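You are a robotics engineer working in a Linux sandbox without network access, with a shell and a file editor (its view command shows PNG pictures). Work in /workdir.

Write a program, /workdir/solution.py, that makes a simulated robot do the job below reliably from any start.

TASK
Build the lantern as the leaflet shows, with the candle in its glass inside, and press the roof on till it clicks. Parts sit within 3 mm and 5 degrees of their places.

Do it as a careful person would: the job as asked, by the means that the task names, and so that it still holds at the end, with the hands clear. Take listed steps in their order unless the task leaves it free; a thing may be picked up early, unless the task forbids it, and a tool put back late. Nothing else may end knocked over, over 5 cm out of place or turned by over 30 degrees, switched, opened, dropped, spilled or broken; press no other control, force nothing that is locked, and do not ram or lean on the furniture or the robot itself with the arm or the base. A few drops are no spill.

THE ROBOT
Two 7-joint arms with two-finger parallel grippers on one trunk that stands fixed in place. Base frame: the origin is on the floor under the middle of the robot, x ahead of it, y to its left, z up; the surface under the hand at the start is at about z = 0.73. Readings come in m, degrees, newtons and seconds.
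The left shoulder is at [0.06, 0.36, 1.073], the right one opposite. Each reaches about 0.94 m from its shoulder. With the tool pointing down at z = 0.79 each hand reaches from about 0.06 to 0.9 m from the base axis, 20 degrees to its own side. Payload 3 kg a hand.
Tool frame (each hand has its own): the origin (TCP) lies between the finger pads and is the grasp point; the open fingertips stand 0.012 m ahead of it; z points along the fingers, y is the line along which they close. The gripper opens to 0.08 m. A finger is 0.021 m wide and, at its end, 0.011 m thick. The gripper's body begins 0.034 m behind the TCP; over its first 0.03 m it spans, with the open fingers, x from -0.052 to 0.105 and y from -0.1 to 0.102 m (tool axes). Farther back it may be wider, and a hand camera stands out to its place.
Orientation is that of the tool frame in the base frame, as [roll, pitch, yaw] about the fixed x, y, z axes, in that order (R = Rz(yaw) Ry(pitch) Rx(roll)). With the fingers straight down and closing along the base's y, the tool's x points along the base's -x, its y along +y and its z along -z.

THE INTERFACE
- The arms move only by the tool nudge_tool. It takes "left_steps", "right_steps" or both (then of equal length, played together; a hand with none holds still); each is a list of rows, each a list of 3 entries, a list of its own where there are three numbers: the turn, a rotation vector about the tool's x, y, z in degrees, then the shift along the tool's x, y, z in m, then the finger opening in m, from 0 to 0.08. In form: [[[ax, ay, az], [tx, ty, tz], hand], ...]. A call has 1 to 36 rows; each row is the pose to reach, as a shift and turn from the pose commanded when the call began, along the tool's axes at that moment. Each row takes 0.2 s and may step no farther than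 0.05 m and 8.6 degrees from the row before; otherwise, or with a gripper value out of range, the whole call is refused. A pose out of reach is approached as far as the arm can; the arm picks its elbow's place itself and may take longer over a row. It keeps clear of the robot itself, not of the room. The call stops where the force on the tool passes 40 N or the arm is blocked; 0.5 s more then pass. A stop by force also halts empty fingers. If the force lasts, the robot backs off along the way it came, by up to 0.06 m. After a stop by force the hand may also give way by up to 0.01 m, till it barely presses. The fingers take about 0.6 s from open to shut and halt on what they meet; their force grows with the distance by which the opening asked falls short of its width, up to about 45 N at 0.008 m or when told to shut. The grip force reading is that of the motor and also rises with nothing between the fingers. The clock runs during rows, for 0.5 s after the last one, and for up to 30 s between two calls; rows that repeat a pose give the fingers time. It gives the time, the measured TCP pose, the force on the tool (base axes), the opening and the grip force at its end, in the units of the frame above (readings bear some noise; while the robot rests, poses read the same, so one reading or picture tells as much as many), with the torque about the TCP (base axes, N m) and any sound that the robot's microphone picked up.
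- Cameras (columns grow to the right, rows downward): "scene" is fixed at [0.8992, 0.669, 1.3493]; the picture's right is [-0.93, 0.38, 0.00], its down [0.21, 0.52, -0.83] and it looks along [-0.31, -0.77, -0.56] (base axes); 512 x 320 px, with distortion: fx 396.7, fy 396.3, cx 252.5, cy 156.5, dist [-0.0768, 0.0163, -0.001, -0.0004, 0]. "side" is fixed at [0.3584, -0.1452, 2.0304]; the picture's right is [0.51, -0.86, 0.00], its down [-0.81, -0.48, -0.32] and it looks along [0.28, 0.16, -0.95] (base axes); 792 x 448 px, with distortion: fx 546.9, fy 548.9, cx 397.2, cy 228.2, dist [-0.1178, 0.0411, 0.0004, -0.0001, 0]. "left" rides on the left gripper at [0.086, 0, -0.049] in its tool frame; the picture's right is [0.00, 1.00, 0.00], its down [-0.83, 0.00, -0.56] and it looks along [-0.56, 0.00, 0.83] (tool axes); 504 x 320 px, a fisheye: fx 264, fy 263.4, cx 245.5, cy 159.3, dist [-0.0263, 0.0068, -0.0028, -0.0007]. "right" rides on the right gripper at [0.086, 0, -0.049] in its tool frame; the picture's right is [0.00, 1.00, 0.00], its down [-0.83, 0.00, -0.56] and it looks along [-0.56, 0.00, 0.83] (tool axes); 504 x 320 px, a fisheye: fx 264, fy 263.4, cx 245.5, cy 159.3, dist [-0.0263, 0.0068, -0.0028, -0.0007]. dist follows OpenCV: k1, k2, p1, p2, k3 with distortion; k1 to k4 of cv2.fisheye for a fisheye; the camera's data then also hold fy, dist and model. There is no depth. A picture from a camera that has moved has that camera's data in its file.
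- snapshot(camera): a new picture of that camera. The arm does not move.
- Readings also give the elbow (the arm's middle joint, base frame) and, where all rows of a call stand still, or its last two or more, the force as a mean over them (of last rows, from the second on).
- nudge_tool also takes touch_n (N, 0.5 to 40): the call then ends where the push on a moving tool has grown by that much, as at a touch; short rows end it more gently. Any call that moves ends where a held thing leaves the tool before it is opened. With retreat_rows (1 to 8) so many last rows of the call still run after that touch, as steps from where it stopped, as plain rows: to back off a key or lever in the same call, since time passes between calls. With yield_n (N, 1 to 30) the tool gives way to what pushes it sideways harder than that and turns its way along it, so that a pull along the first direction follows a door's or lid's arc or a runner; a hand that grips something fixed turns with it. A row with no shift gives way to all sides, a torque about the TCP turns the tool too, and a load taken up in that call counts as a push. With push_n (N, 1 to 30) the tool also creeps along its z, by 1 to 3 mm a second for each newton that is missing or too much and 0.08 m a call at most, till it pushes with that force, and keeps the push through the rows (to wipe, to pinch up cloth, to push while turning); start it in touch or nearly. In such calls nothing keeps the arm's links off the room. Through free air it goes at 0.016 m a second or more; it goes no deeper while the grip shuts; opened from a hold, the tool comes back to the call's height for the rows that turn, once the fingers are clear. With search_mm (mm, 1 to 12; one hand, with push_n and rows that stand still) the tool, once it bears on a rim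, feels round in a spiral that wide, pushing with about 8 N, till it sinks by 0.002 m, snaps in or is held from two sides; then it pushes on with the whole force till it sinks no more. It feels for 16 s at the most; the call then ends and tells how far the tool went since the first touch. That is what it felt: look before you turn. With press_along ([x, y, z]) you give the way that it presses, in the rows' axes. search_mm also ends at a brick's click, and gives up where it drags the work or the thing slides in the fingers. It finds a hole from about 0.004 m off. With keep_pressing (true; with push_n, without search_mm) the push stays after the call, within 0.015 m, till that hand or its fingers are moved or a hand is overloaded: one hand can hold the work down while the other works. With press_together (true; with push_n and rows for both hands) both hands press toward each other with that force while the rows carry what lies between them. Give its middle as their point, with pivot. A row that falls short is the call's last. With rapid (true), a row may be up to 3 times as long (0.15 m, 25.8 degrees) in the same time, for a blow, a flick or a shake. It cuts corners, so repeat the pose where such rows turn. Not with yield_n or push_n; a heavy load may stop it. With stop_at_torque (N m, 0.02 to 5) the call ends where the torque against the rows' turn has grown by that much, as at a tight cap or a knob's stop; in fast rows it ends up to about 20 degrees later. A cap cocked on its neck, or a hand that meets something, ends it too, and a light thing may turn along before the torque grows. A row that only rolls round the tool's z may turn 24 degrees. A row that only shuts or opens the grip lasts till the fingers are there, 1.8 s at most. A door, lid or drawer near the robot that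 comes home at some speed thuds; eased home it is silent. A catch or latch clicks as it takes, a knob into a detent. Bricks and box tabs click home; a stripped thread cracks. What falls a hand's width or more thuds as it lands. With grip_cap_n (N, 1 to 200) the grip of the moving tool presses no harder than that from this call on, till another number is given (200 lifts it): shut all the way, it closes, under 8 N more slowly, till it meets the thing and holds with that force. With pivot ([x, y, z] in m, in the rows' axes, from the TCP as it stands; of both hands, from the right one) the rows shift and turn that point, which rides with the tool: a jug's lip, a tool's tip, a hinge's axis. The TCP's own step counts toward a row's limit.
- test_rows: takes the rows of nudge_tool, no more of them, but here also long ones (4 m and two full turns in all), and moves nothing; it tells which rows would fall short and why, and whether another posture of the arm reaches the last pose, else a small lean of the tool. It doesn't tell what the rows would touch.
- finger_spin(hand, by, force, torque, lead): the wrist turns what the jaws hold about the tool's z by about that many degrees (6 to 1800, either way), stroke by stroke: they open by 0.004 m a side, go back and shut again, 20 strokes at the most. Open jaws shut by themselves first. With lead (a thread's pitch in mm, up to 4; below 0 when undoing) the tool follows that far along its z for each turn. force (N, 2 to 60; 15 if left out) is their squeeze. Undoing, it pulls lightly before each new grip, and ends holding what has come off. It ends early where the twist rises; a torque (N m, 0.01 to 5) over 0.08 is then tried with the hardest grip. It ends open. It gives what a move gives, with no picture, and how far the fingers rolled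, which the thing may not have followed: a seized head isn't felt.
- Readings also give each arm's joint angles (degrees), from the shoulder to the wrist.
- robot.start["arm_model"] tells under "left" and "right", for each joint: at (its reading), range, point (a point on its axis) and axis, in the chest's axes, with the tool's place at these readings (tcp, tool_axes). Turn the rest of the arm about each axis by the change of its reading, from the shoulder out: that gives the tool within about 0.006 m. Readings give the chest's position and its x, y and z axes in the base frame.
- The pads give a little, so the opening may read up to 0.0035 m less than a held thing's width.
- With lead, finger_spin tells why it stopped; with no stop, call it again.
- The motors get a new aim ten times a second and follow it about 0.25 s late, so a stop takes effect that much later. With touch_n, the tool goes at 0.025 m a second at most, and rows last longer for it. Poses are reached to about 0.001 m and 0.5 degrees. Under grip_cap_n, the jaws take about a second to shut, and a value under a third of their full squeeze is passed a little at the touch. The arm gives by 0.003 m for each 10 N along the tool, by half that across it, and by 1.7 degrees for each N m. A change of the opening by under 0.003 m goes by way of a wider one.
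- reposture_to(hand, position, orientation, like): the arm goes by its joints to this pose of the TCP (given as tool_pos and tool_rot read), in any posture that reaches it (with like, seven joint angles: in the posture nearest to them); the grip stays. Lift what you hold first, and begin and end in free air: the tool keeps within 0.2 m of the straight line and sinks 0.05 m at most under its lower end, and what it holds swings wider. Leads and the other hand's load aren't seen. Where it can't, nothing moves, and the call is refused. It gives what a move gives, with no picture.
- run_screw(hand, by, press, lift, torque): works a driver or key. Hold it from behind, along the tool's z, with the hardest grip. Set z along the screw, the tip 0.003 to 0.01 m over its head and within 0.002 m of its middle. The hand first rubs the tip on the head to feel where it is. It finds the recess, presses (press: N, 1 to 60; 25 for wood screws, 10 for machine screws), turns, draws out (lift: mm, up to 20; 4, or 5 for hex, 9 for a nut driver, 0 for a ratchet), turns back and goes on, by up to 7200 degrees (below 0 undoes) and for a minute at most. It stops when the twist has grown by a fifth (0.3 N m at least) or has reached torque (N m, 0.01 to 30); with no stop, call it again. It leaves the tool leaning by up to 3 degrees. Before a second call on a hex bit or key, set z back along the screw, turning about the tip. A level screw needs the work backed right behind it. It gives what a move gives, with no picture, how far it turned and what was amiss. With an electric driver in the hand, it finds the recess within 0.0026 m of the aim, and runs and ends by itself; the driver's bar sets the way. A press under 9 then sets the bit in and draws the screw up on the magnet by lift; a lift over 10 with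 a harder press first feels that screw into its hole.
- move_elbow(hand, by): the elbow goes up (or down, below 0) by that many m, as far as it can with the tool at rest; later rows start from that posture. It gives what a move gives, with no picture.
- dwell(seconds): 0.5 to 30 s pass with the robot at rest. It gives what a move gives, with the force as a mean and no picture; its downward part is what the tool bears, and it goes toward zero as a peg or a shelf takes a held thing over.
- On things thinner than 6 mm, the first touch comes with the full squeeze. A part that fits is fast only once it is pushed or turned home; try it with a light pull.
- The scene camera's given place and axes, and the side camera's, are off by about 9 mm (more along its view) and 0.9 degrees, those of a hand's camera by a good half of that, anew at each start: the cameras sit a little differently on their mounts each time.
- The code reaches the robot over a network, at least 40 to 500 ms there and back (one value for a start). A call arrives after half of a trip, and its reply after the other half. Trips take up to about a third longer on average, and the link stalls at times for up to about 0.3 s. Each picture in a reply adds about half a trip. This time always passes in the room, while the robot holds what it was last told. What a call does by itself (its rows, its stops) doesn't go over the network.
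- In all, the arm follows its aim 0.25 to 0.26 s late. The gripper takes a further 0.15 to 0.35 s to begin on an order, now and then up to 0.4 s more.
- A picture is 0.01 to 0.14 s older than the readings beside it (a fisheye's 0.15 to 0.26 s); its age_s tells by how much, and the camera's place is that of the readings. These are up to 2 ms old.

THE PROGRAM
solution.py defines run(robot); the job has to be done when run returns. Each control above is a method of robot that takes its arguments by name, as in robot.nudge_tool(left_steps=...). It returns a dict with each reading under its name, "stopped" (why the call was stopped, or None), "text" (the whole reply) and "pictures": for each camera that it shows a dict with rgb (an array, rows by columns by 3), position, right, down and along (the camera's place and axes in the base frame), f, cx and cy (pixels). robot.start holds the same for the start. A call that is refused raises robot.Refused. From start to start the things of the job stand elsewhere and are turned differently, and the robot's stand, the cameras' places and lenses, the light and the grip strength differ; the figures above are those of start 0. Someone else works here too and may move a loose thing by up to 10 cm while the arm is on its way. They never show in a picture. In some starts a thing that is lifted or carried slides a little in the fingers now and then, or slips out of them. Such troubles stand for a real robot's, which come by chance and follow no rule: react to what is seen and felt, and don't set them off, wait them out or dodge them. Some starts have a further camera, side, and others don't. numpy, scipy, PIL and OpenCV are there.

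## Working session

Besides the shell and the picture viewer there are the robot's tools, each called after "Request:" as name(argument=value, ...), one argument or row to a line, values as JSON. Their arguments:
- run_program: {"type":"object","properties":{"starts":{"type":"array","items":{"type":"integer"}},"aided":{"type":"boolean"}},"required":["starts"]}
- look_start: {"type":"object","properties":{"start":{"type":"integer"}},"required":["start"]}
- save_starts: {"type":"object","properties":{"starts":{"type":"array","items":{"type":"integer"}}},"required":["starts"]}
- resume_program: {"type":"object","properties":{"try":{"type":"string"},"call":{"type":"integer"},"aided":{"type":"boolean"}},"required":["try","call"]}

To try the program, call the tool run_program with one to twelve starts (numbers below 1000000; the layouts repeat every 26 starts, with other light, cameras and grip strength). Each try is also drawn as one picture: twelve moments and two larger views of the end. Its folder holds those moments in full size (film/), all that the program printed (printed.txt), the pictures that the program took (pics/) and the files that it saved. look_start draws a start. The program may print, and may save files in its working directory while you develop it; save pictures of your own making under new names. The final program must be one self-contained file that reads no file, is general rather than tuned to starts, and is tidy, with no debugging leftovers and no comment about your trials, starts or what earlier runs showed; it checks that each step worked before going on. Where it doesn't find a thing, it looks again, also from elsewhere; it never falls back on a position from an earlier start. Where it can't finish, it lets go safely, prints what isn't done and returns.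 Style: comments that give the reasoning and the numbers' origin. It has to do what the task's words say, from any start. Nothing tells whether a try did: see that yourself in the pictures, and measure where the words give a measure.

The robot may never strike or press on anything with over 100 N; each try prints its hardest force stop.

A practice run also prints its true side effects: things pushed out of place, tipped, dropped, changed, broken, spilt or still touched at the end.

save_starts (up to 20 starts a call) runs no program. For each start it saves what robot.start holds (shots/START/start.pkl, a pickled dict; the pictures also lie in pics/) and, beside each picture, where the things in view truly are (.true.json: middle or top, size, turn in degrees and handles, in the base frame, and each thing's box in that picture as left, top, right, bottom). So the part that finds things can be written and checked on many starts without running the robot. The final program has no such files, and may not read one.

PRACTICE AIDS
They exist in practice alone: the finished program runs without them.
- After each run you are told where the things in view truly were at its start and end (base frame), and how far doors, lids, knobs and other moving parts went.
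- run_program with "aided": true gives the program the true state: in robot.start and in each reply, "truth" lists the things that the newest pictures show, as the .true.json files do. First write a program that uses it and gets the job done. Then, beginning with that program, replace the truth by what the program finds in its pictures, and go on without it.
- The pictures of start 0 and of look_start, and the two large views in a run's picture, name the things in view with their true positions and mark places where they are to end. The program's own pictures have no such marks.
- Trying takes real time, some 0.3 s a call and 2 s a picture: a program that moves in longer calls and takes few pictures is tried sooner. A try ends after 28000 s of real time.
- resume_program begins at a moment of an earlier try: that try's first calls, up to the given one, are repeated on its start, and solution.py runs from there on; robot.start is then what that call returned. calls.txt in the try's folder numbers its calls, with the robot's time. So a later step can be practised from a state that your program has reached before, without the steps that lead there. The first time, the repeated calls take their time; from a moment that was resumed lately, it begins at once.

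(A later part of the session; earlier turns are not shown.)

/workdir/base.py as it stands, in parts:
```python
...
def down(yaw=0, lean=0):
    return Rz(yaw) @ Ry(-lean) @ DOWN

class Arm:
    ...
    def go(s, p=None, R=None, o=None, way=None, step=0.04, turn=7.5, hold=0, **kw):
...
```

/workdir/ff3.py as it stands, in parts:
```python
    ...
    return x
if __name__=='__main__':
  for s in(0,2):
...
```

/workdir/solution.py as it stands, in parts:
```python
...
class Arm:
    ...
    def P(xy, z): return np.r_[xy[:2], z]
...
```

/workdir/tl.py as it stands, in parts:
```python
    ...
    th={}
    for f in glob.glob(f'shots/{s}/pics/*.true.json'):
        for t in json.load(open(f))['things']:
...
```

Request:
run_program(
  starts=[20],
  aided=true,
)

```text
start 20: the program ran to its end; ended at 249 s after 176 calls; force stops 1, the hardest at 40 N; side effects: none; picture: runs/007_start20/film.png
truly, at the start (base frame, m): amber votive glass middle [0.588, -0.148, 0.759], turned -21.0 degrees; striped votive candle middle [0.656, -0.285, 0.77], turned -152.0 degrees; lantern pane middle [0.715, 0.267, 0.783], turned 0.0 degrees; lantern pane middle [0.715, 0.167, 0.783], turned 0.0 degrees; lantern pane middle [0.715, 0.217, 0.783], turned 0.0 degrees; lantern pane middle [0.715, 0.117, 0.783], turned 0.0 degrees; lantern roof middle [0.773, -0.249, 0.77], turned 2.0 degrees; lantern frame middle [0.68, -0.02, 0.79], turned -90.0 degrees; lantern board middle [0.735, -0.02, 0.743], turned -90.0 degrees
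truly, at the end (base frame, m): amber votive glass middle [0.68, -0.02, 0.771], turned -22.0 degrees; striped votive candle middle [0.68, -0.019, 0.787], turned -152.0 degrees; lantern pane middle [0.719, -0.021, 0.795], turned -90.0 degrees; lantern pane middle [0.679, -0.058, 0.795], turned 0.0 degrees; lantern pane middle [0.641, -0.02, 0.795], turned -90.0 degrees; lantern pane middle [0.681, 0.02, 0.795], turned 0.0 degrees; lantern roof middle [0.68, -0.02, 0.865], turned 0.0 degrees; lantern frame middle [0.68, -0.02, 0.79], turned -90.0 degrees; lantern board middle [0.735, -0.02, 0.743], turned -90.0 degrees
anged by as much as was asked; the commanded pose now lies on the row's line, as far along as the tool got"]
r 222.8 at [679.7 -19.9 890.5] err [0. 0. 0.] F [ 0.9  0.4 -4.1] T [0.02, -0.01, 0.03] w 0.0203 gf 22.9  ['stops so far: 1, the hardest at 40 N']
r 224.6 at [679.5 -20.1 890.6] err [-0.2 -0.2  1.1] F [ 1.2  1.6 -2.6] T [0.0, 0.01, 0.01] w 0.0203 gf 23.2  ['stops so far: 1, the hardest at 40 N']
r 226.1 at [679.7 -20.  890.5] err [ 0.  -0.1  2. ] F [ 1.4  0.8 -0.3] T [0.02, 0.0, -0.04] w 0.0203 gf 23.1  ['stops so far: 1, the hardest at 40 N']
r 227.6 at [679.7 -20.  890.5] err [ 0.  -0.1  3. ] F [-0.7 -0.6  1.9] T [-0.03, 0.04, -0.01] w 0.0203 gf 22.7  ['stops so far: 1, the hardest at 40 N']
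r 229.1 at [679.8 -20.  890.5] err [ 0.1 -0.1  4. ] F [-1.  -0.2  4.4] T [0.04, 0.07, 0.01] w 0.0203 gf 22.9  ['stops so far: 1, the hardest at 40 N']
r 230.6 at [679.8 -20.  890.5] err [ 0.1 -0.1  5. ] F [-1.5 -1.4  6.2] T [-0.04, 0.04, 0.02] w 0.0203 gf 23.2  ['stops so far: 1, the hardest at 40 N']
r 232.1 at [679.8 -20.  890.5] err [0. 0. 0.] F [-1.7 -1.1  7.5] T [-0.05, 0.08, 0.02] w 0.0203 gf 23.2  ['stops so far: 1, the hardest at 40 N']
r 233.6 at [679.8 -20.  890.5] err [0. 0. 1.] F [-3.8 -0.5  9.6] T [0.03, 0.0, -0.05] w 0.0203 gf 22.9  ['stops so far: 1, the hardest at 40 N']
r 235.1 at [679.9 -19.9 890.5] err [0.1 0.1 2. ] F [-5.7 -1.  11.1] T [0.02, 0.07, -0.02] w 0.0203 gf 23.5  ['stops so far: 1, the hardest at 40 N']
r 236.5 at [679.9 -19.9 890.5] err [0.1 0.1 3. ] F [-4.6 -3.5 13.4] T [-0.02, 0.03, 0.02] w 0.0203 gf 23.5  ['stops so far: 1, the hardest at 40 N']
r 238.1 at [680.  -19.8 890.4] err [0.2 0.2 3.9] F [-6.6 -3.2 15. ] T [-0.03, 0.05, -0.05] w 0.0203 gf 22.9  ['stops so far: 1, the hardest at 40 N']
r 239.8 at [680.6 -19.7 889.5] err [0.8 0.3 4. ] F [-6.1 -3.4 14.7] T [-0.05, -0.01, 0.0] w 0.0203 gf 22.9  ['stops so far: 1, the hardest at 40 N']
r 241.2 at [680.6 -19.7 889.3] err [0.8 0.3 4.8] F [-4.5 -1.2 15.3] T [-0.06, 0.05, 0.01] w 0.0203 gf 23.0  ['stops so far: 1, the hardest at 40 N']
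r 244.1 at [680.6 -19.7 889.3] err [0.8 0.3 4.8] F [ 0.2  0.1 -0.1] T [-0.02, -0.03, -0.01] w 0.0403 gf 0.1  ['stops so far: 1, the hardest at 40 N']
r 245.7 at [681.8 -22.6 955.6] err [ 1.8 -2.6 -4.4] F [-0.2 -0.4 -0.6] T [-0.01, 0.01, -0.04] w 0.0403 gf 0.1  ['stops so far: 1, the hardest at 40 N']
r 249.1 at [ 550.7 -201.3  945.3] err [ 0.7 -1.3 -4.7] F [0.1 0.5 0.4] T [0.01, 0.02, 0.0] w 0.0403 gf 0.1  ['stops so far: 1, the hardest at 40 N']
```

```bash
cd /workdir; sed "s/ \['stops so far: 1, the hardest at 40 N'\]//; s/ T \[[^]]*\]//" runs/007_start20/printed.txt | cut -c1-330 | awk '{ if (length($0)>130 || $0 ~ /^==/ || NR<32) print NR": "$0; else {split($0,a,"F \\["); split(a[2],b,"]"); n=split(b[1],c," "); m=0; for(i=1;i<=n;i++){v=c[i]<0?-c[i]:c[i]; if(v>m)m=v}; if(m>2) print NR": "$0} }' | head -70
```

```text
1: l 1.8 at [ 499.9  450.1 1103.2] err [-0.1  0.1  3.2] F [ 1.  -0.9 -0.3] w 0.0799 gf 0.0  
2: == glass
3: r 3.7 at [ 591.5 -146.6  902.5] err [3.5 1.4 2.5] F [ 0.  -0.4  1.4] w 0.0638 gf 0.0  
4: r 5.2 at [ 587.6 -148.9  831.9] err [-0.4 -0.9  1.9] F [ 0.5 -0.8  0.3] w 0.0638 gf 0.1  
5: r 6.3 at [ 588.4 -148.1  829.9] err [ 0.1 -0.7  1.2] F [ 0.5  0.3 -0.5] w 0.0638 gf 0.0  
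6: r 8.3 at [ 588.4 -148.6  773.3] err [ 0.4 -0.6  1.3] F [-0.6 -1.1  1.2] w 0.0638 gf 0.1  
7: r 10.6 at [ 588.7 -149.1  772.8] err [ 0.7 -1.1  0.8] F [-2.5 -1.9  0.4] w 0.043 gf 18.4  
8: r 12.6 at [ 590.3 -148.9  883.8] err [ 2.3 -0.9  1.8] F [ 0.2 -0.7 -0.4] w 0.043 gf 18.3  
9: r 14.8 at [680.5 -19.8 880.8] err [ 0.5  0.2 -1.2] F [-0.5 -0.1  0.3] w 0.043 gf 18.8  
10: r 15.9 at [679.7 -20.5 881.6] err [ 0.  -0.4 -1.2] F [ 0.6  0.5 -0.7] w 0.043 gf 18.1  
11: r 17.0 at [679.6 -20.3 882.4] err [-0.3 -0.5 -0.7] F [ 0.6  0.1 -0.9] w 0.043 gf 18.3  
12: r 18.1 at [679.9 -19.9 882.2] err [-0.2 -0.3 -0.6] F [-0.3 -0.4 -0.1] w 0.043 gf 18.0  
13: r 19.8 at [679.9 -20.3 806.4] err [0. 0. 0.] F [-2.2 -0.7  1.1] w 0.043 gf 18.2 stopped in row 5 (right hand): the force on the tool passed its limit at 40 N (the readings are from after the stop); the commanded pose is now the measured one ['stops so far: 1, the hardest at 40 N', 'stopped in row 5 (right hand): the force on the
14: r 21.3 at [680.2 -19.9 806.4] err [0. 0. 0.] F [-1.8 -0.6  0.9] w 0.043 gf 17.9 stopped in row 2 (right hand): the force on the tool changed by as much as was asked; the commanded pose now lies on the row's line, as far along as the tool got ['stops so far: 1, the hardest at 40 N', "stopped in row 2 (right hand): the force on th
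15: r 22.8 at [680.1 -19.8 806.4] err [-0.1  0.1  0. ] F [-1.1  0.2  0.3] w 0.043 gf 18.0 
16: r 24.6 at [680.2 -19.8 806.8] err [0.  0.1 0.4] F [-1.3  0.7 -0.1] w 0.0558 gf 0.1 
17: r 26.2 at [681.7 -18.9 897.1] err [ 1.7  1.1 -2.9] F [-0.1  0.2  0.8] w 0.0558 gf 0.0 
18: == candle
19: r 28.6 at [ 654.6 -284.2  901.7] err [-1.4  0.8  1.7] F [-0.3  0.8  0.4] w 0.0541 gf 0.0 
20: r 30.1 at [ 656.1 -283.7  830.1] err [0.1 1.3 0.1] F [-0.2  0.6 -0.1] w 0.0541 gf 0.1 
21: r 31.2 at [ 656.1 -285.2  830.4] err [0.2 0.7 0.5] F [0.3 0.2 0. ] w 0.0541 gf 0.1 
22: r 33.0 at [ 656.4 -285.5  789.9] err [ 0.4 -0.5  0.9] F [-0.2 -0.8  0. ] w 0.0541 gf 0.2 
23: r 35.3 at [ 656.3 -285.4  789.9] err [ 0.3 -0.4  0.9] F [0.2 0.1 0.7] w 0.0332 gf 18.1 
24: r 37.2 at [ 656.4 -284.8  901.9] err [0.4 0.2 2.9] F [ 0.4 -0.4  0.1] w 0.0332 gf 17.6 
25: r 40.1 at [678.6 -20.3 897.7] err [-1.4 -0.3 -1.3] F [-0.2 -0.3 -0.2] w 0.0332 gf 18.6 
26: r 41.2 at [680.4 -20.3 899.4] err [-0.6 -0.5 -0.5] F [ 0.7  0.8 -0.2] w 0.0332 gf 18.1 
27: r 43.0 at [681.  -20.4 850.2] err [ 1.  -0.4  1.2] F [ 0.2  0.8 -0.2] w 0.0332 gf 18.0 
28: r 44.1 at [679.6 -20.5 849.4] err [ 0.3 -0.8  1.2] F [ 0.2 -0.2 -0.6] w 0.0332 gf 18.6 
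29: r 45.2 at [680.5 -19.8 848.1] err [ 0.9 -0.4  0.2] F [ 0.  -0.2  0.2] w 0.0332 gf 18.0 
30: r 46.3 at [679.6 -20.7 849. ] err [ 0.4 -1.2  0.5] F [-0.7  0.  -1.1] w 0.0332 gf 18.3 
31: r 47.4 at [680.2 -19.8 848.7] err [ 0.7 -0.8  0.2] F [ 0.6  0.  -0.6] w 0.0332 gf 18.7 
32: r 51.6 at [679.2 -18.7 806.9] err [0. 0. 0.] F [-0.9 -0.5  0.7] w 0.0332 gf 17.8 stopped in row 16 (right hand): the force on the tool changed by as much as was asked; the commanded pose now lies on the row's line, as far along as the tool got ['stops so far: 1, the hardest at 40 N', "stopped in row 16 (right hand): the force on
37: == pane 0
56: l 92.8 at [718.6 -20.7 829.2] err [-0.4 -0.7  5.2] F [-0.1  1.4  3.9] w 0.0025 gf 23.5 
57: l 94.2 at [718.6 -20.7 829.2] err [-0.4 -0.7  5.2] F [0.3 2.2 3.2] w 0.0025 gf 22.8 
60: == pane 1
74: l 125.1 at [640.6 -20.4 832.2] err [0. 0. 0.] F [-0.1 -0.9  0.1] w 0.0024 gf 22.8 stopped in row 17 (left hand): the force on the tool changed by as much as was asked; the commanded pose now lies on the row's line, as far along as the tool got ['stops so far: 1, the hardest at 40 N', "stopped in row 17 (left hand): the force on 
78: == pane 2
92: l 156.8 at [679.2 -58.5 830.8] err [0. 0. 0.] F [ 1.6 -2.2  0.4] w 0.0024 gf 23.2 stopped in row 17 (left hand): the force on the tool changed by as much as was asked; the commanded pose now lies on the row's line, as far along as the tool got ['stops so far: 1, the hardest at 40 N', "stopped in row 17 (left hand): the force on 
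93: l 158.3 at [679.1 -58.4 830.8] err [-0.1  0.1  0. ] F [ 2.2 -3.6 -0.4] w 0.0024 gf 22.6 
96: == pane 3
111: l 186.7 at [680.4  19.5 830. ] err [0. 0. 0.] F [ 0.   0.2 -0.3] w 0.0023 gf 22.8 stopped in row 17 (left hand): the force on the tool changed by as much as was asked; the commanded pose now lies on the row's line, as far along as the tool got ['stops so far: 1, the hardest at 40 N', "stopped in row 17 (left hand): the force on 
116: == roof
133: r 218.4 at [680.9 -20.4 905.4] err [ 2.1 -2.7 -0.9] F [-0.7 -0.3 -2.3] w 0.0203 gf 22.9 
134: r 221.3 at [679.7 -19.9 890.5] err [0. 0. 0.] F [ 0.5 -0.4 -3.2] w 0.0203 gf 23.2 stopped in row 9 (right hand): the force on the tool changed by as much as was asked; the commanded pose now lies on the row's line, as far along as the tool got ['heard: snap', 'stops so far: 1, the hardest at 40 N', "stopped in row 9 (right hand)
135: r 222.8 at [679.7 -19.9 890.5] err [0. 0. 0.] F [ 0.9  0.4 -4.1] w 0.0203 gf 22.9 
136: r 224.6 at [679.5 -20.1 890.6] err [-0.2 -0.2  1.1] F [ 1.2  1.6 -2.6] w 0.0203 gf 23.2 
139: r 229.1 at [679.8 -20.  890.5] err [ 0.1 -0.1  4. ] F [-1.  -0.2  4.4] w 0.0203 gf 22.9 
140: r 230.6 at [679.8 -20.  890.5] err [ 0.1 -0.1  5. ] F [-1.5 -1.4  6.2] w 0.0203 gf 23.2 
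141: r 232.1 at [679.8 -20.  890.5] err [0. 0. 0.] F [-1.7 -1.1  7.5] w 0.0203 gf 23.2 
142: r 233.6 at [679.8 -20.  890.5] err [0. 0. 1.] F [-3.8 -0.5  9.6] w 0.0203 gf 22.9 
143: r 235.1 at [679.9 -19.9 890.5] err [0.1 0.1 2. ] F [-5.7 -1.  11.1] w 0.0203 gf 23.5 
144: r 236.5 at [679.9 -19.9 890.5] err [0.1 0.1 3. ] F [-4.6 -3.5 13.4] w 0.0203 gf 23.5 
145: r 238.1 at [680.  -19.8 890.4] err [0.2 0.2 3.9] F [-6.6 -3.2 15. ] w 0.0203 gf 22.9 
146: r 239.8 at [680.6 -19.7 889.5] err [0.8 0.3 4. ] F [-6.1 -3.4 14.7] w 0.0203 gf 22.9 
147: r 241.2 at [680.6 -19.7 889.3] err [0.8 0.3 4.8] F [-4.5 -1.2 15.3] w 0.0203 gf 23.0 
```

View /workdir/runs/007_start20/film.png

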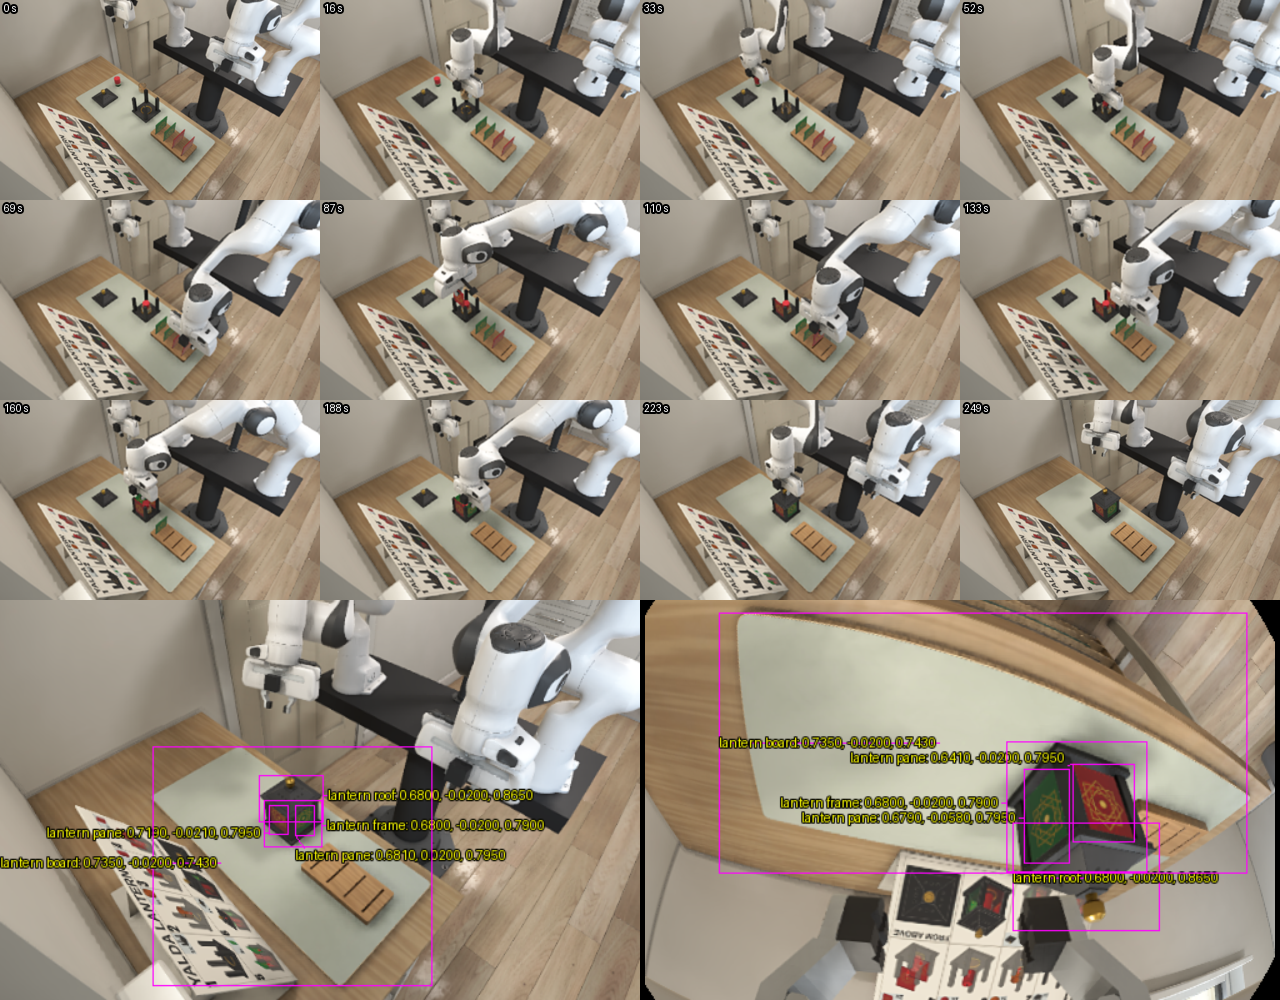

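```bash
cd /workdir; sed -n '13,16p;32,35p;52,59p' runs/007_start20/printed.txt | cut -c1-130; cat base.py > solution.py; cat >> solution.py <<'E'

def run(robot):
    import io, contextlib
    R = Arm(robot, 'right'); L = Arm(robot, 'left')
    F = np.array([0.68, -0.02])
    L.go([0.5, 0.45, 1.1])
    R.go([0.68, -0.02, 0.9], down(0), 0.0)
    out = []
    for dx, dy, yaw in [(0, 0, 0), (0.004, 0, 0), (-0.004, 0, 0), (0, 0, 90), (-0.065, 0, 0), (-0.072, 0, 0), (-0.076, 0, 0), (-0.082, 0, 0), (-0.092, 0, 0), (-0.088, -0.015, 0), (0.065, 0, 0), (0.072, 0, 0), (0.076, 0, 0), (0.082, 0, 0), (0.092, 0, 0)]:
        with contextlib.redirect_stdout(io.StringIO()):
            R.go(R.p*[1, 1, 0]+[0, 0, 0.86])
            R.go([F[0]+dx, F[1]+dy, 0.86], down(yaw))
            R.go([F[0]+dx, F[1]+dy, 0.813], hold=1)
            r = R.go(R.p*[1, 1, 0]+[0, 0, 0.775], step=0.004, touch_n=4)
            st = bool(r['stopped'])
            if st: r = R.go(R.p-[0, 0, 0.004], hold=4)
        print(dx, dy, yaw, 'touched' if st else 'free', np.round((R.mp-[*F, 0])*1e3, 1), R.F, r['right_torque'])
    R.go(R.p*[1, 1, 0]+[0, 0, 0.86])
    R.go([F[0], F[1], 0.86], down(0))
    R.go([F[0], F[1]-0.039, 0.83], down(0))
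    R.go([F[0]+0.03, F[1]-0.039, 0.83], step=0.003, touch_n=6)
    R.go(R.p+[0.003, 0, 0], hold=4)
    R.go(R.p-[0.01, 0, 0], hold=4)
    R.go(R.p*[1, 1, 0]+[0, 0, 0.9])
E
```

```text
r 19.8 at [679.9 -20.3 806.4] err [0. 0. 0.] F [-2.2 -0.7  1.1] T [0.07, -0.11, 0.07] w 0.043 gf 18.2 stopped in row 5 (right hand
r 21.3 at [680.2 -19.9 806.4] err [0. 0. 0.] F [-1.8 -0.6  0.9] T [0.09, -0.08, 0.04] w 0.043 gf 17.9 stopped in row 2 (right hand
r 22.8 at [680.1 -19.8 806.4] err [-0.1  0.1  0. ] F [-1.1  0.2  0.3] T [0.04, -0.07, 0.05] w 0.043 gf 18.0  ['stops so far: 1, th
r 24.6 at [680.2 -19.8 806.8] err [0.  0.1 0.4] F [-1.3  0.7 -0.1] T [0.05, -0.05, 0.04] w 0.0558 gf 0.1  ['stops so far: 1, the h
r 51.6 at [679.2 -18.7 806.9] err [0. 0. 0.] F [-0.9 -0.5  0.7] T [0.01, 0.02, 0.0] w 0.0332 gf 17.8 stopped in row 16 (right hand
r 53.1 at [679.3 -18.8 806.9] err [ 0.1 -0.1  0. ] F [ 0.9 -0.4  0.9] T [-0.03, 0.04, 0.0] w 0.0332 gf 18.4  ['stops so far: 1, th
r 55.3 at [679.8 -19.5 807. ] err [ 0.6 -0.8  0.1] F [ 0.4  0.1 -0.4] T [0.0, -0.02, 0.0] w 0.0462 gf 0.1  ['stops so far: 1, the 
r 57.0 at [678.6 -19.4 900. ] err [-1.4  0.6  0. ] F [ 1.5  0.4 -0.2] T [-0.01, 0.0, -0.03] w 0.0462 gf 0.0  ['stops so far: 1, th
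l 83.4 at [720.5 -19.5 936.8] err [1.5 0.5 1.8] F [-0.5 -0.3 -0.6] T [-0.02, 0.02, 0.0] w 0.0024 gf 22.5  ['stops so far: 1, the h
l 84.7 at [719.4 -20.3 926.6] err [ 0.4 -0.3  1.6] F [-1.   1.1 -1. ] T [0.0, -0.02, -0.03] w 0.0024 gf 22.9  ['stops so far: 1, t
l 87.2 at [718.9 -20.1 908. ] err [-0.1 -0.1  3. ] F [ 0.6  0.7 -1.4] T [0.05, -0.03, 0.0] w 0.0023 gf 23.3  ['stops so far: 1, th
l 88.7 at [719.  -20.1 908. ] err [-0.  -0.1  3. ] F [ 0.   0.2 -0.5] T [-0.04, 0.01, -0.03] w 0.0024 gf 23.3  ['stops so far: 1, 
l 92.8 at [718.6 -20.7 829.2] err [-0.4 -0.7  5.2] F [-0.1  1.4  3.9] T [0.08, 0.02, -0.04] w 0.0025 gf 23.5  ['stops so far: 1, t
l 94.2 at [718.6 -20.7 829.2] err [-0.4 -0.7  5.2] F [0.3 2.2 3.2] T [0.04, 0.02, -0.05] w 0.0025 gf 22.8  ['stops so far: 1, the 
l 96.2 at [718.7 -20.6 829.2] err [-0.3 -0.6  5.2] F [-0.3 -0.4 -0.4] T [-0.02, 0.02, 0.02] w 0.0153 gf 0.1  ['stops so far: 1, th
l 97.7 at [718.1 -20.3 903.9] err [-0.9 -0.3  3.9] F [ 0.2 -0.5  0.1] T [0.0, 0.01, -0.02] w 0.0153 gf 0.1  ['stops so far: 1, the
```

Request:
run_program(
  starts=[20],
  aided=true,
)

```text
start 20: the program ran to its end; ended at 119 s after 84 calls; force stops 0; side effects: none; picture: runs/008_start20/film.png
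truly, at the start (base frame, m): amber votive glass middle [0.588, -0.148, 0.759], turned -21.0 degrees; striped votive candle middle [0.656, -0.285, 0.77], turned -152.0 degrees; lantern pane middle [0.715, 0.267, 0.783], turned 0.0 degrees; lantern pane middle [0.715, 0.167, 0.783], turned 0.0 degrees; lantern pane middle [0.715, 0.217, 0.783], turned 0.0 degrees; lantern pane middle [0.715, 0.117, 0.783], turned 0.0 degrees; lantern roof middle [0.773, -0.249, 0.77], turned 2.0 degrees; lantern frame middle [0.68, -0.02, 0.79], turned -90.0 degrees; lantern board middle [0.735, -0.02, 0.743], turned -90.0 degrees
truly, at the end (base frame, m): amber votive glass middle [0.588, -0.148, 0.759], turned -21.0 degrees; striped votive candle middle [0.656, -0.285, 0.77], turned -152.0 degrees; lantern pane middle [0.715, 0.267, 0.783], turned 0.0 degrees; lantern pane middle [0.715, 0.167, 0.783], turned 0.0 degrees; lantern pane middle [0.715, 0.217, 0.783], turned 0.0 degrees; lantern pane middle [0.715, 0.117, 0.783], turned 0.0 degrees; lantern roof middle [0.773, -0.249, 0.77], turned 2.0 degrees; lantern frame middle [0.684, -0.023, 0.79], turned -83.0 degrees; lantern board middle [0.735, -0.02, 0.743], turned -90.0 degrees; lantern leaflet middle [1.019, 0.048, 0.863], turned -93.0 degrees
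l 1.8 at [ 500.3  449.5 1103.6] err [ 0.3 -0.5  3.6] F [ 1.3 -0.9 -0.2] T [0.03, -0.03, 0.03] w 0.0799 gf 0.0  
r 4.3 at [681.3 -21.7 899.9] err [ 1.3 -1.7 -0.1] F [-0.1  0.4  0.9] T [-0.01, -0.01, 0.03] w 0.0001 gf 14.0  
0 0 0 touched [  1.3   0.4 806.8] [-1.3 -1.2  6. ] [0.28, -0.22, 0.03]
0.004 0 0 touched [  3.2   0.8 807.6] [-0.9 -0.3  4.1] [0.2, -0.16, 0.06]
-0.004 0 0 touched [ -2.5   1.  806.9] [0.  0.8 6.1] [-0.09, 0.21, -0.06]
0 0 90 touched [ -0.2  -0.4 805.8] [-0.5 -0.5  3.8] [0.07, 0.16, 0.06]
-0.065 0 0 touched [-63.5   1.  812.7] [-2.5  0.9  7.7] [0.33, -0.17, 0.12]
-0.072 0 0 touched [-71.5  -1.  809.8] [-0.7  0.6  6. ] [0.21, -0.15, 0.03]
-0.076 0 0 touched [-76.3   1.5 806.5] [-2.3  1.6  6.7] [0.11, -0.23, -0.01]
-0.082 0 0 touched [-82.9   1.2 800.3] [-1.7  0.3  5.4] [0.21, -0.26, 0.03]
-0.092 0 0 touched [-91.6  -0.5 788.1] [-2.4 -0.1  2.5] [0.14, -0.19, 0.08]
-0.088 -0.015 0 touched [-86.5 -13.5 799.1] [-2.6 -1.1  4.6] [0.29, -0.29, 0.08]
0.065 0 0 touched [ 64.   -0.5 812.6] [ 0.6 -1.8  5.4] [0.28, 0.13, -0.07]
0.072 0 0 touched [ 72.4   2.8 807.8] [0.1 0.4 3.4] [0.16, 0.1, -0.03]
0.076 0 0 touched [ 76.3   0.  805.6] [1.2 0.  3.5] [0.15, 0.17, -0.11]
0.082 0 0 touched [ 81.4  -0.1 801.1] [3.  0.1 4.9] [0.22, 0.27, -0.15]
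0.092 0 0 touched [ 92.3   0.6 782.6] [ 1.1 -0.1  1.3] [0.04, 0.16, -0.07]
r 109.4 at [770.8 -19.5 861.3] err [-1.4  0.1  1.3] F [ 0.1  0.7 -1.5] T [0.02, -0.03, 0.01] w 0.0001 gf 15.0  
r 110.9 at [679.9 -19.4 864.8] err [-0.1  0.6  4.8] F [0.3 0.7 0.3] T [-0.01, -0.01, 0.0] w 0.0001 gf 14.8  
r 112.0 at [678.6 -57.7 831.6] err [-1.4  1.3  1.6] F [-0.2  0.7  0. ] T [-0.02, 0.0, 0.04] w 0.0001 gf 14.8  
r 114.9 at [707.1 -59.7 831.7] err [-2.9 -0.7  1.7] F [-1.6  1.3  1.1] T [0.05, -0.02, 0.02] w 0.0001 gf 13.9  
r 116.5 at [709.5 -59.5 831.9] err [-3.5 -0.5  1.9] F [-2.2  1.1  1.7] T [0.0, 0.0, 0.01] w 0.0001 gf 14.9  
r 118.2 at [700.3 -59.2 830.4] err [-2.7 -0.2  0.4] F [ 0.9  0.  -0.5] T [0.02, -0.01, 0.04] w 0.0001 gf 14.3  
r 119.3 at [702.3 -60.7 900.1] err [-0.7 -1.7  0.1] F [ 0.3  0.9 -0.4] T [-0.01, -0.01, -0.04] w 0.0001 gf 14.4
```

```bash
cd /workdir; grep -n heard runs/007_start20/printed.txt | cut -c1-60; mkdir -p src; cat > src/a_head.py <<'E'
import itertools
import math

import cv2
import numpy as np
from scipy.ndimage import map_coordinates
from scipy.spatial import ConvexHull
from scipy.spatial.transform import Rotation

UP = np.array([0.0, 0.0, 1.0])
MAT_Z = 0.739
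SHOULDER = {"left": np.array([0.06, 0.36, 1.073]), "right": np.array([0.06, -0.36, 1.073])}
SIDE = {"left": 1.0, "right": -1.0}


def turn(axis, degrees):
    return Rotation.from_euler(axis, degrees, degrees=True).as_matrix()


def unit(v):
    return v / (np.linalg.norm(v, axis=-1, keepdims=True) + 1e-12)


def wrap(degrees, period=360.0):
    return (degrees + period / 2) % period - period / 2


class Pose:
    def __init__(self, p=(0.0, 0.0, 0.0), R=None):
        self.p = np.array(p, float)
        self.R = np.eye(3) if R is None else R

    def __matmul__(self, other):
        return Pose(self.p + self.R @ other.p, self.R @ other.R)

    def inverse(self):
        return Pose(-self.R.T @ self.p, self.R.T)

    def apply(self, points):
        return np.asarray(points) @ self.R.T + self.p

    def local(self, points):
        return (np.asarray(points) - self.p) @ self.R

    def raised(self, dz):
        return Pose(self.p + dz * UP, self.R)

    def at_height(self, z):
        return self.raised(z - self.p[2])

    @property
    def yaw(self):
        return math.degrees(math.atan2(self.R[1, 0] - self.R[0, 1], self.R[0, 0] + self.R[1, 1]))

    @property
    def tilt(self):
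        return math.degrees(math.acos(np.clip(self.R[2, 2], -1, 1)))


def hand_axes(yaw, lean=0.0):
    return turn("z", yaw) @ turn("y", -lean) @ np.diag([-1.0, 1.0, -1.0])


def hand_yaw(R):
    return math.degrees(math.atan2(-R[0, 1], R[1, 1]))
E
cat > src/c_arm.py <<'E'
class Arm:
    def __init__(self, robot, side):
        self.robot, self.side = robot, side
        self.read(robot.start)
        self.aim = self.pose
        self.opening = min(self.width, 0.08)

    def read(self, reply):
        self.pose = Pose(reply[self.side + "_tool_pos"],
                         Rotation.from_euler("xyz", reply[self.side + "_tool_rot"], degrees=True).as_matrix())
        self.force = np.array(reply[self.side + "_contact_force"], float)
        self.width = float(reply[self.side + "_grip_width"])

    def rows(self, way, step, rest):
        poses, last = [], self.aim
        for goal in way:
            yaw0, yaw1 = (wrap(hand_yaw(q.R) + 60 * SIDE[self.side]) - 60 * SIDE[self.side] for q in (last, goal))
            a, b = turn("z", -yaw0) @ last.R, turn("z", -yaw1) @ goal.R
            swing = Rotation.from_matrix(b @ a.T).as_rotvec()
            angle = math.hypot(yaw1 - yaw0, np.degrees(np.linalg.norm(swing)))
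            n = max(1, math.ceil(np.linalg.norm(goal.p - last.p) / step), math.ceil(angle / 7.8))
            for t in np.arange(1, n + 1) / n:
                R = turn("z", yaw0 + t * (yaw1 - yaw0)) @ Rotation.from_rotvec(t * swing).as_matrix() @ a
                poses.append(Pose(last.p + t * (goal.p - last.p), R))
            last = goal
        return poses + [last] * rest

    def encode(self, poses):
        steps = [self.aim.inverse() @ q for q in poses]
        return [[Rotation.from_matrix(s.R).as_rotvec(degrees=True).tolist(), s.p.tolist(), float(self.opening)]
                for s in steps]

    def go(self, *way, opening=None, step=0.045, rest=0, **options):
        if opening is not None:
            self.opening = opening
        poses = self.rows(way or [self.aim], step, rest)
        for i in range(0, len(poses), 36):
            part, first = poses[i:i + 36], self.aim
            reply = self.robot.nudge_tool(**{self.side + "_steps": self.encode(part)}, **options)
            self.read(reply)
            self.aim = part[-1]
            if reply["stopped"] or "out of reach" in reply["text"]:
                self.aim = self.pose
                if "on the row's line" in reply["text"]:
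                    line = unit(part[-1].p - first.p)
                    self.aim = Pose(first.p + line * (line @ (self.pose.p - first.p)), part[-1].R)
            LOG(self, reply)
            if reply["stopped"]:
                break
        return reply

    def settle(self, goal, within=0.0005):
        reply = self.go(goal, rest=1)
        for _ in range(5):
            miss = goal.p - self.pose.p
            twist = Rotation.from_matrix(goal.R @ self.pose.R.T).as_rotvec()
            if reply["stopped"] or (np.linalg.norm(miss * [1, 1, 0.5]) < within and np.linalg.norm(twist) < 0.008):
                break
            reply = self.go(Pose(self.aim.p + 0.7 * miss, Rotation.from_rotvec(0.7 * twist).as_matrix() @ self.aim.R), rest=1)
        return reply
E
cat > src/d_plan.py <<'E'
def reach_margin(side, p, R):
    d = p - 0.207 * R[..., :, 2] - SHOULDER[side]
    along = np.sum(d * R[..., :, 2], -1)
    across = np.sqrt(np.maximum(np.sum(d * d, -1) - along ** 2, 0))
    return 0.7194 - np.hypot(across - 0.088, along)


def wrist_allows(side, p, R):
    heading = math.degrees(math.atan2(*(p - SHOULDER[side])[1::-1]))
    return abs(wrap(hand_yaw(R) - heading + 45 * SIDE[side])) < 150


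def hand_capsules(opening):
    capsules = [((0, -0.06, -0.0745), (0, 0.06, -0.0745), 0.05),
                ((0.086, 0, -0.049), (0.03, 0, -0.08), 0.021),
                ((0, 0, -0.13), (0, 0, -0.28), 0.07)]
    for s in (-1, 1):
        capsules.append(((0, s * (opening / 2 + 0.004), 0.002), (0, s * (opening / 2 + 0.016), -0.034), 0.011))
    return [(np.array(a, float), np.array(b, float), r) for a, b, r in capsules]


def clearance(tool, opening, cloud):
    points = tool.local(cloud)
    least = 1.0
    for a, b, r in hand_capsules(opening):
        t = np.clip((points - a) @ (b - a) / ((b - a) @ (b - a)), 0, 1)
        least = min(least, np.sqrt(np.min(np.sum((points - a - t[:, None] * (b - a)) ** 2, 1))) - r)
    return least
E
cat > src/dbg.py <<'E'
import pickle
np.set_printoptions(suppress=True, linewidth=200)
def LOG(arm, r):
    extra = [l for l in r['text'].split('\n') if not l.startswith(('left_', 'right_', 'chest', 't:', 'stops so far')) and 'allow a turn' not in l]
    print('   ', arm.side[0], r['t'], np.round(arm.pose.p*1e3, 1), 'e', np.round((arm.pose.p-arm.aim.p)*1000, 1), 'F', arm.force, 'w', arm.width, r[arm.side+'_grasp_force'], extra or '')
E
cat > plan_test.py <<'E'
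exec(open('src/a_head.py').read()+open('src/d_plan.py').read())
import json,glob
def things(s):
    th={}
    for f in glob.glob(f'shots/{s}/pics/*.true.json'):
        for t in json.load(open(f))['things']: th[(t['name'],tuple(t['centre']))]=t
    return list(th.values())
CL='''
def cloud_of(t):
    n=t['name'].split()[-1]; c=np.array(t['centre']); P=[]
    if n=='frame':
        for sx,sy,a,b,z in itertools.product((-1,1),(-1,1),(.032,.046),(.032,.046),np.arange(.102,0,-.012)): P.append([sx*a,sy*b,z])
    if n=='pane':
        for x,z in itertools.product(np.linspace(-.0355,.0355,7),np.arange(.089,0,-.02)): P.append([x,0,z])
    if n=='roof':
        for a in np.radians(np.arange(0,360,45)):
            k=1/max(abs(np.cos(a)),abs(np.sin(a)))
            for r,z in((.01,.062),(.01,.048),(.03*k,.025),(.052*k,.008)): P.append([r*np.cos(a),r*np.sin(a),z])
    if n in('glass','candle'):
        for a in np.radians(np.arange(0,360,30)): P.append([t['size'][0]/2*np.cos(a),t['size'][0]/2*np.sin(a),t['size'][2]])
    if not P: return np.zeros((0,3))
    return Pose([c[0],c[1],MAT_Z],turn('z',t['yaw'])).apply(P)
def leaflet(F):
    return np.array([[F[0]+.245+k*.12,F[1]+y,.73+k*.265] for k in np.linspace(0,1,10) for y in np.arange(-.3,.3,.03)])
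def grasps(t,T,z,opening):
    F=[u for u in T if 'frame' in u['name']][0]['centre']
    cloud=np.vstack([cloud_of(u) for u in T if u is not t]+[leaflet(F)])
    p=np.r_[t['centre'][:2],z]; cloud=cloud[np.linalg.norm(cloud[:,:2]-p[:2],axis=1)<.22]
    cloud=np.vstack([cloud,[[0,0,0]]]); out=[]
    for side in SIDE:
        for yaw in range(-180,180,5):
            for lean in range(-25,41,5):
                R=hand_axes(yaw,lean)
                m=min(reach_margin(side,p,R),reach_margin(side,p+.1*UP,R))
                if m<.008 or not wrist_allows(side,p,R): continue
                c=clearance(Pose(p,R),opening,cloud)
                out.append((min(c,.012)*1e3+min(m,.03)*100-abs(lean)*.15-abs(yaw)*.01,side,yaw,lean,round(c*1e3,1),round(m*1e3)))
    return sorted(out,reverse=True)
'''
exec(CL); open('src/tmp_cl.py','w').write(CL)
if __name__=='__main__':
  for s in range(26):
    T=things(s); line=f'{s:2d} '
    for n,z,o in(('glass',.786,.058),('candle',.794,.048),('roof',.795,.036)):
        t=[u for u in T if n in u['name']][0]; G=grasps(t,T,z,o)
        v=[g for g in G if g[3]==0]
        line+=f"{n[0]} {G[0][1][0]}{G[0][2:]} vert {(v[0][1][0],v[0][4]) if v else None}".replace('np.float64','').ljust(55)
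    print(line)
E
python3 plan_test.py
```

```text
134:r 221.3 at [679.7 -19.9 890.5] err [0. 0. 0.] F [ 0.5 -0
 0 g l(-10, 0, (11.1), 12) vert ('l', (11.1))             c r(0, 0, (65.7), 237) vert ('r', (65.7))              r r(0, 10, (36.5), 32) vert None                       
 1 g r(0, 0, (51.2), 142) vert ('r', (51.2))              c l(0, 20, (-12.0), 9) vert None                       r r(0, 0, (45.2), 30) vert ('r', (45.2))               
 2 g r(-180, -15, (15.9), 24) vert None                   c r(50, 0, (16.0), 184) vert ('r', (16.0))             r r(0, 0, (69.2), 62) vert ('r', (69.2))               
 3 g r(10, 0, (14.9), 232) vert ('r', (14.9))             c r(5, 0, (13.4), 23) vert ('r', (13.4))               r r(0, 0, (78.0), 127) vert ('r', (78.0))              
 4 g r(0, 0, (21.8), 135) vert ('r', (21.8))              c r(0, 0, (43.4), 213) vert ('r', (43.4))              r r(0, 5, (42.5), 24) vert None                        
 5 g r(0, 0, (150.6), 223) vert ('r', (150.6))            c r(0, 5, (86.0), 28) vert ('r', (80.1))               r l(175, -25, (13.4), 28) vert None                    
 6 g r(30, 25, (14.2), 28) vert None                      c r(0, 0, (88.2), 234) vert ('r', (88.2))              r r(-5, 0, (13.7), 99) vert ('r', (13.7))              
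 7 g r(0, 0, (76.0), 195) vert ('r', (76.0))              c r(0, 0, (49.4), 67) vert ('r', (49.4))               r l(-15, 30, (12.4), 28) vert None                     
 8 g r(0, 0, (106.5), 179) vert ('r', (106.5))            c r(15, 30, (22.9), 20) vert None                      r r(0, 5, (59.9), 26) vert ('r', (58.7))               
 9 g r(15, 30, (15.5), 28) vert None                      c r(0, 0, (40.6), 256) vert ('r', (40.6))              r r(0, 0, (62.5), 107) vert ('r', (62.5))              
10 g r(135, 5, (12.6), 39) vert ('r', (7.0))              c r(0, 0, (74.3), 233) vert ('r', (74.3))              r r(0, 0, (81.8), 31) vert ('r', (81.8))               
11 g r(0, 0, (56.6), 247) vert ('r', (56.6))              c r(15, 10, (12.4), 27) vert None                      r r(0, 0, (70.8), 89) vert ('r', (70.8))               
12 g r(85, 0, (12.9), 127) vert ('r', (12.9))             c r(10, 5, (15.3), 31) vert ('r', (15.9))              r r(0, 0, (72.3), 55) vert ('r', (72.3))               
13 g r(0, 0, (84.4), 210) vert ('r', (84.4))              c r(10, 10, (12.2), 205) vert ('r', (1.6))             r r(0, 0, (59.1), 78) vert ('r', (59.1))               
14 g r(0, 0, (113.1), 247) vert ('r', (113.1))            c r(0, 5, (36.5), 28) vert ('r', (39.2))               r r(0, 0, (35.9), 61) vert ('r', (35.9))               
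15 g r(0, 0, (25.1), 170) vert ('r', (25.1))              c r(0, 0, (48.0), 213) vert ('r', (48.0))              r r(0, 0, (78.3), 23) vert ('r', (78.3))               
16 g l(-10, 0, (1.7), 21) vert ('l', (1.7))               c r(-35, 0, (14.3), 80) vert ('r', (14.3))             r r(0, 0, (57.1), 33) vert ('r', (57.1))               
17 g r(0, 0, (53.2), 44) vert ('r', (53.2))               c r(0, 0, (109.0), 201) vert ('r', (109.0))            r r(10, 10, (15.9), 29) vert None                      
18 g l(-25, 10, (12.0), 160) vert ('l', (3.3))            c r(50, 0, (13.3), 41) vert ('r', (13.3))              r r(35, 30, (13.4), 27) vert None                      
19 g r(0, 0, (19.8), 152) vert ('r', (19.8))              c r(15, 5, (12.1), 199) vert ('r', (6.8))              r r(-10, 30, (11.3), 12) vert None                     
20 g r(10, 0, (13.9), 232) vert ('r', (13.9))             c r(0, 0, (68.3), 202) vert ('r', (68.3))              r r(0, 0, (32.7), 82) vert ('r', (32.7))               
21 g r(-80, -25, (12.1), 85) vert ('r', (4.6))            c r(0, 0, (36.0), 109) vert ('r', (36.0))              r r(0, 0, (49.2), 27) vert ('r', (49.2))               
22 g r(15, 0, (13.1), 178) vert ('r', (13.1))             c l(175, 0, (12.2), 15) vert ('l', (12.2))             r r(0, 0, (120.7), 120) vert ('r', (120.7))            
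23 g r(25, 25, (18.5), 26) vert None                      c r(0, 0, (104.8), 225) vert ('r', (104.8))            r r(0, 0, (20.5), 63) vert ('r', (20.5))               
24 g r(35, 25, (12.6), 11) vert None                      c r(0, 0, (25.3), 33) vert ('r', (25.3))               r r(0, 0, (30.0), 26) vert ('r', (30.0))               
25 g r(0, 0, (124.8), 258) vert ('r', (124.8))            c r(0, 0, (76.6), 82) vert ('r', (76.6))               r r(0, 15, (31.9), 32) vert None                       
```

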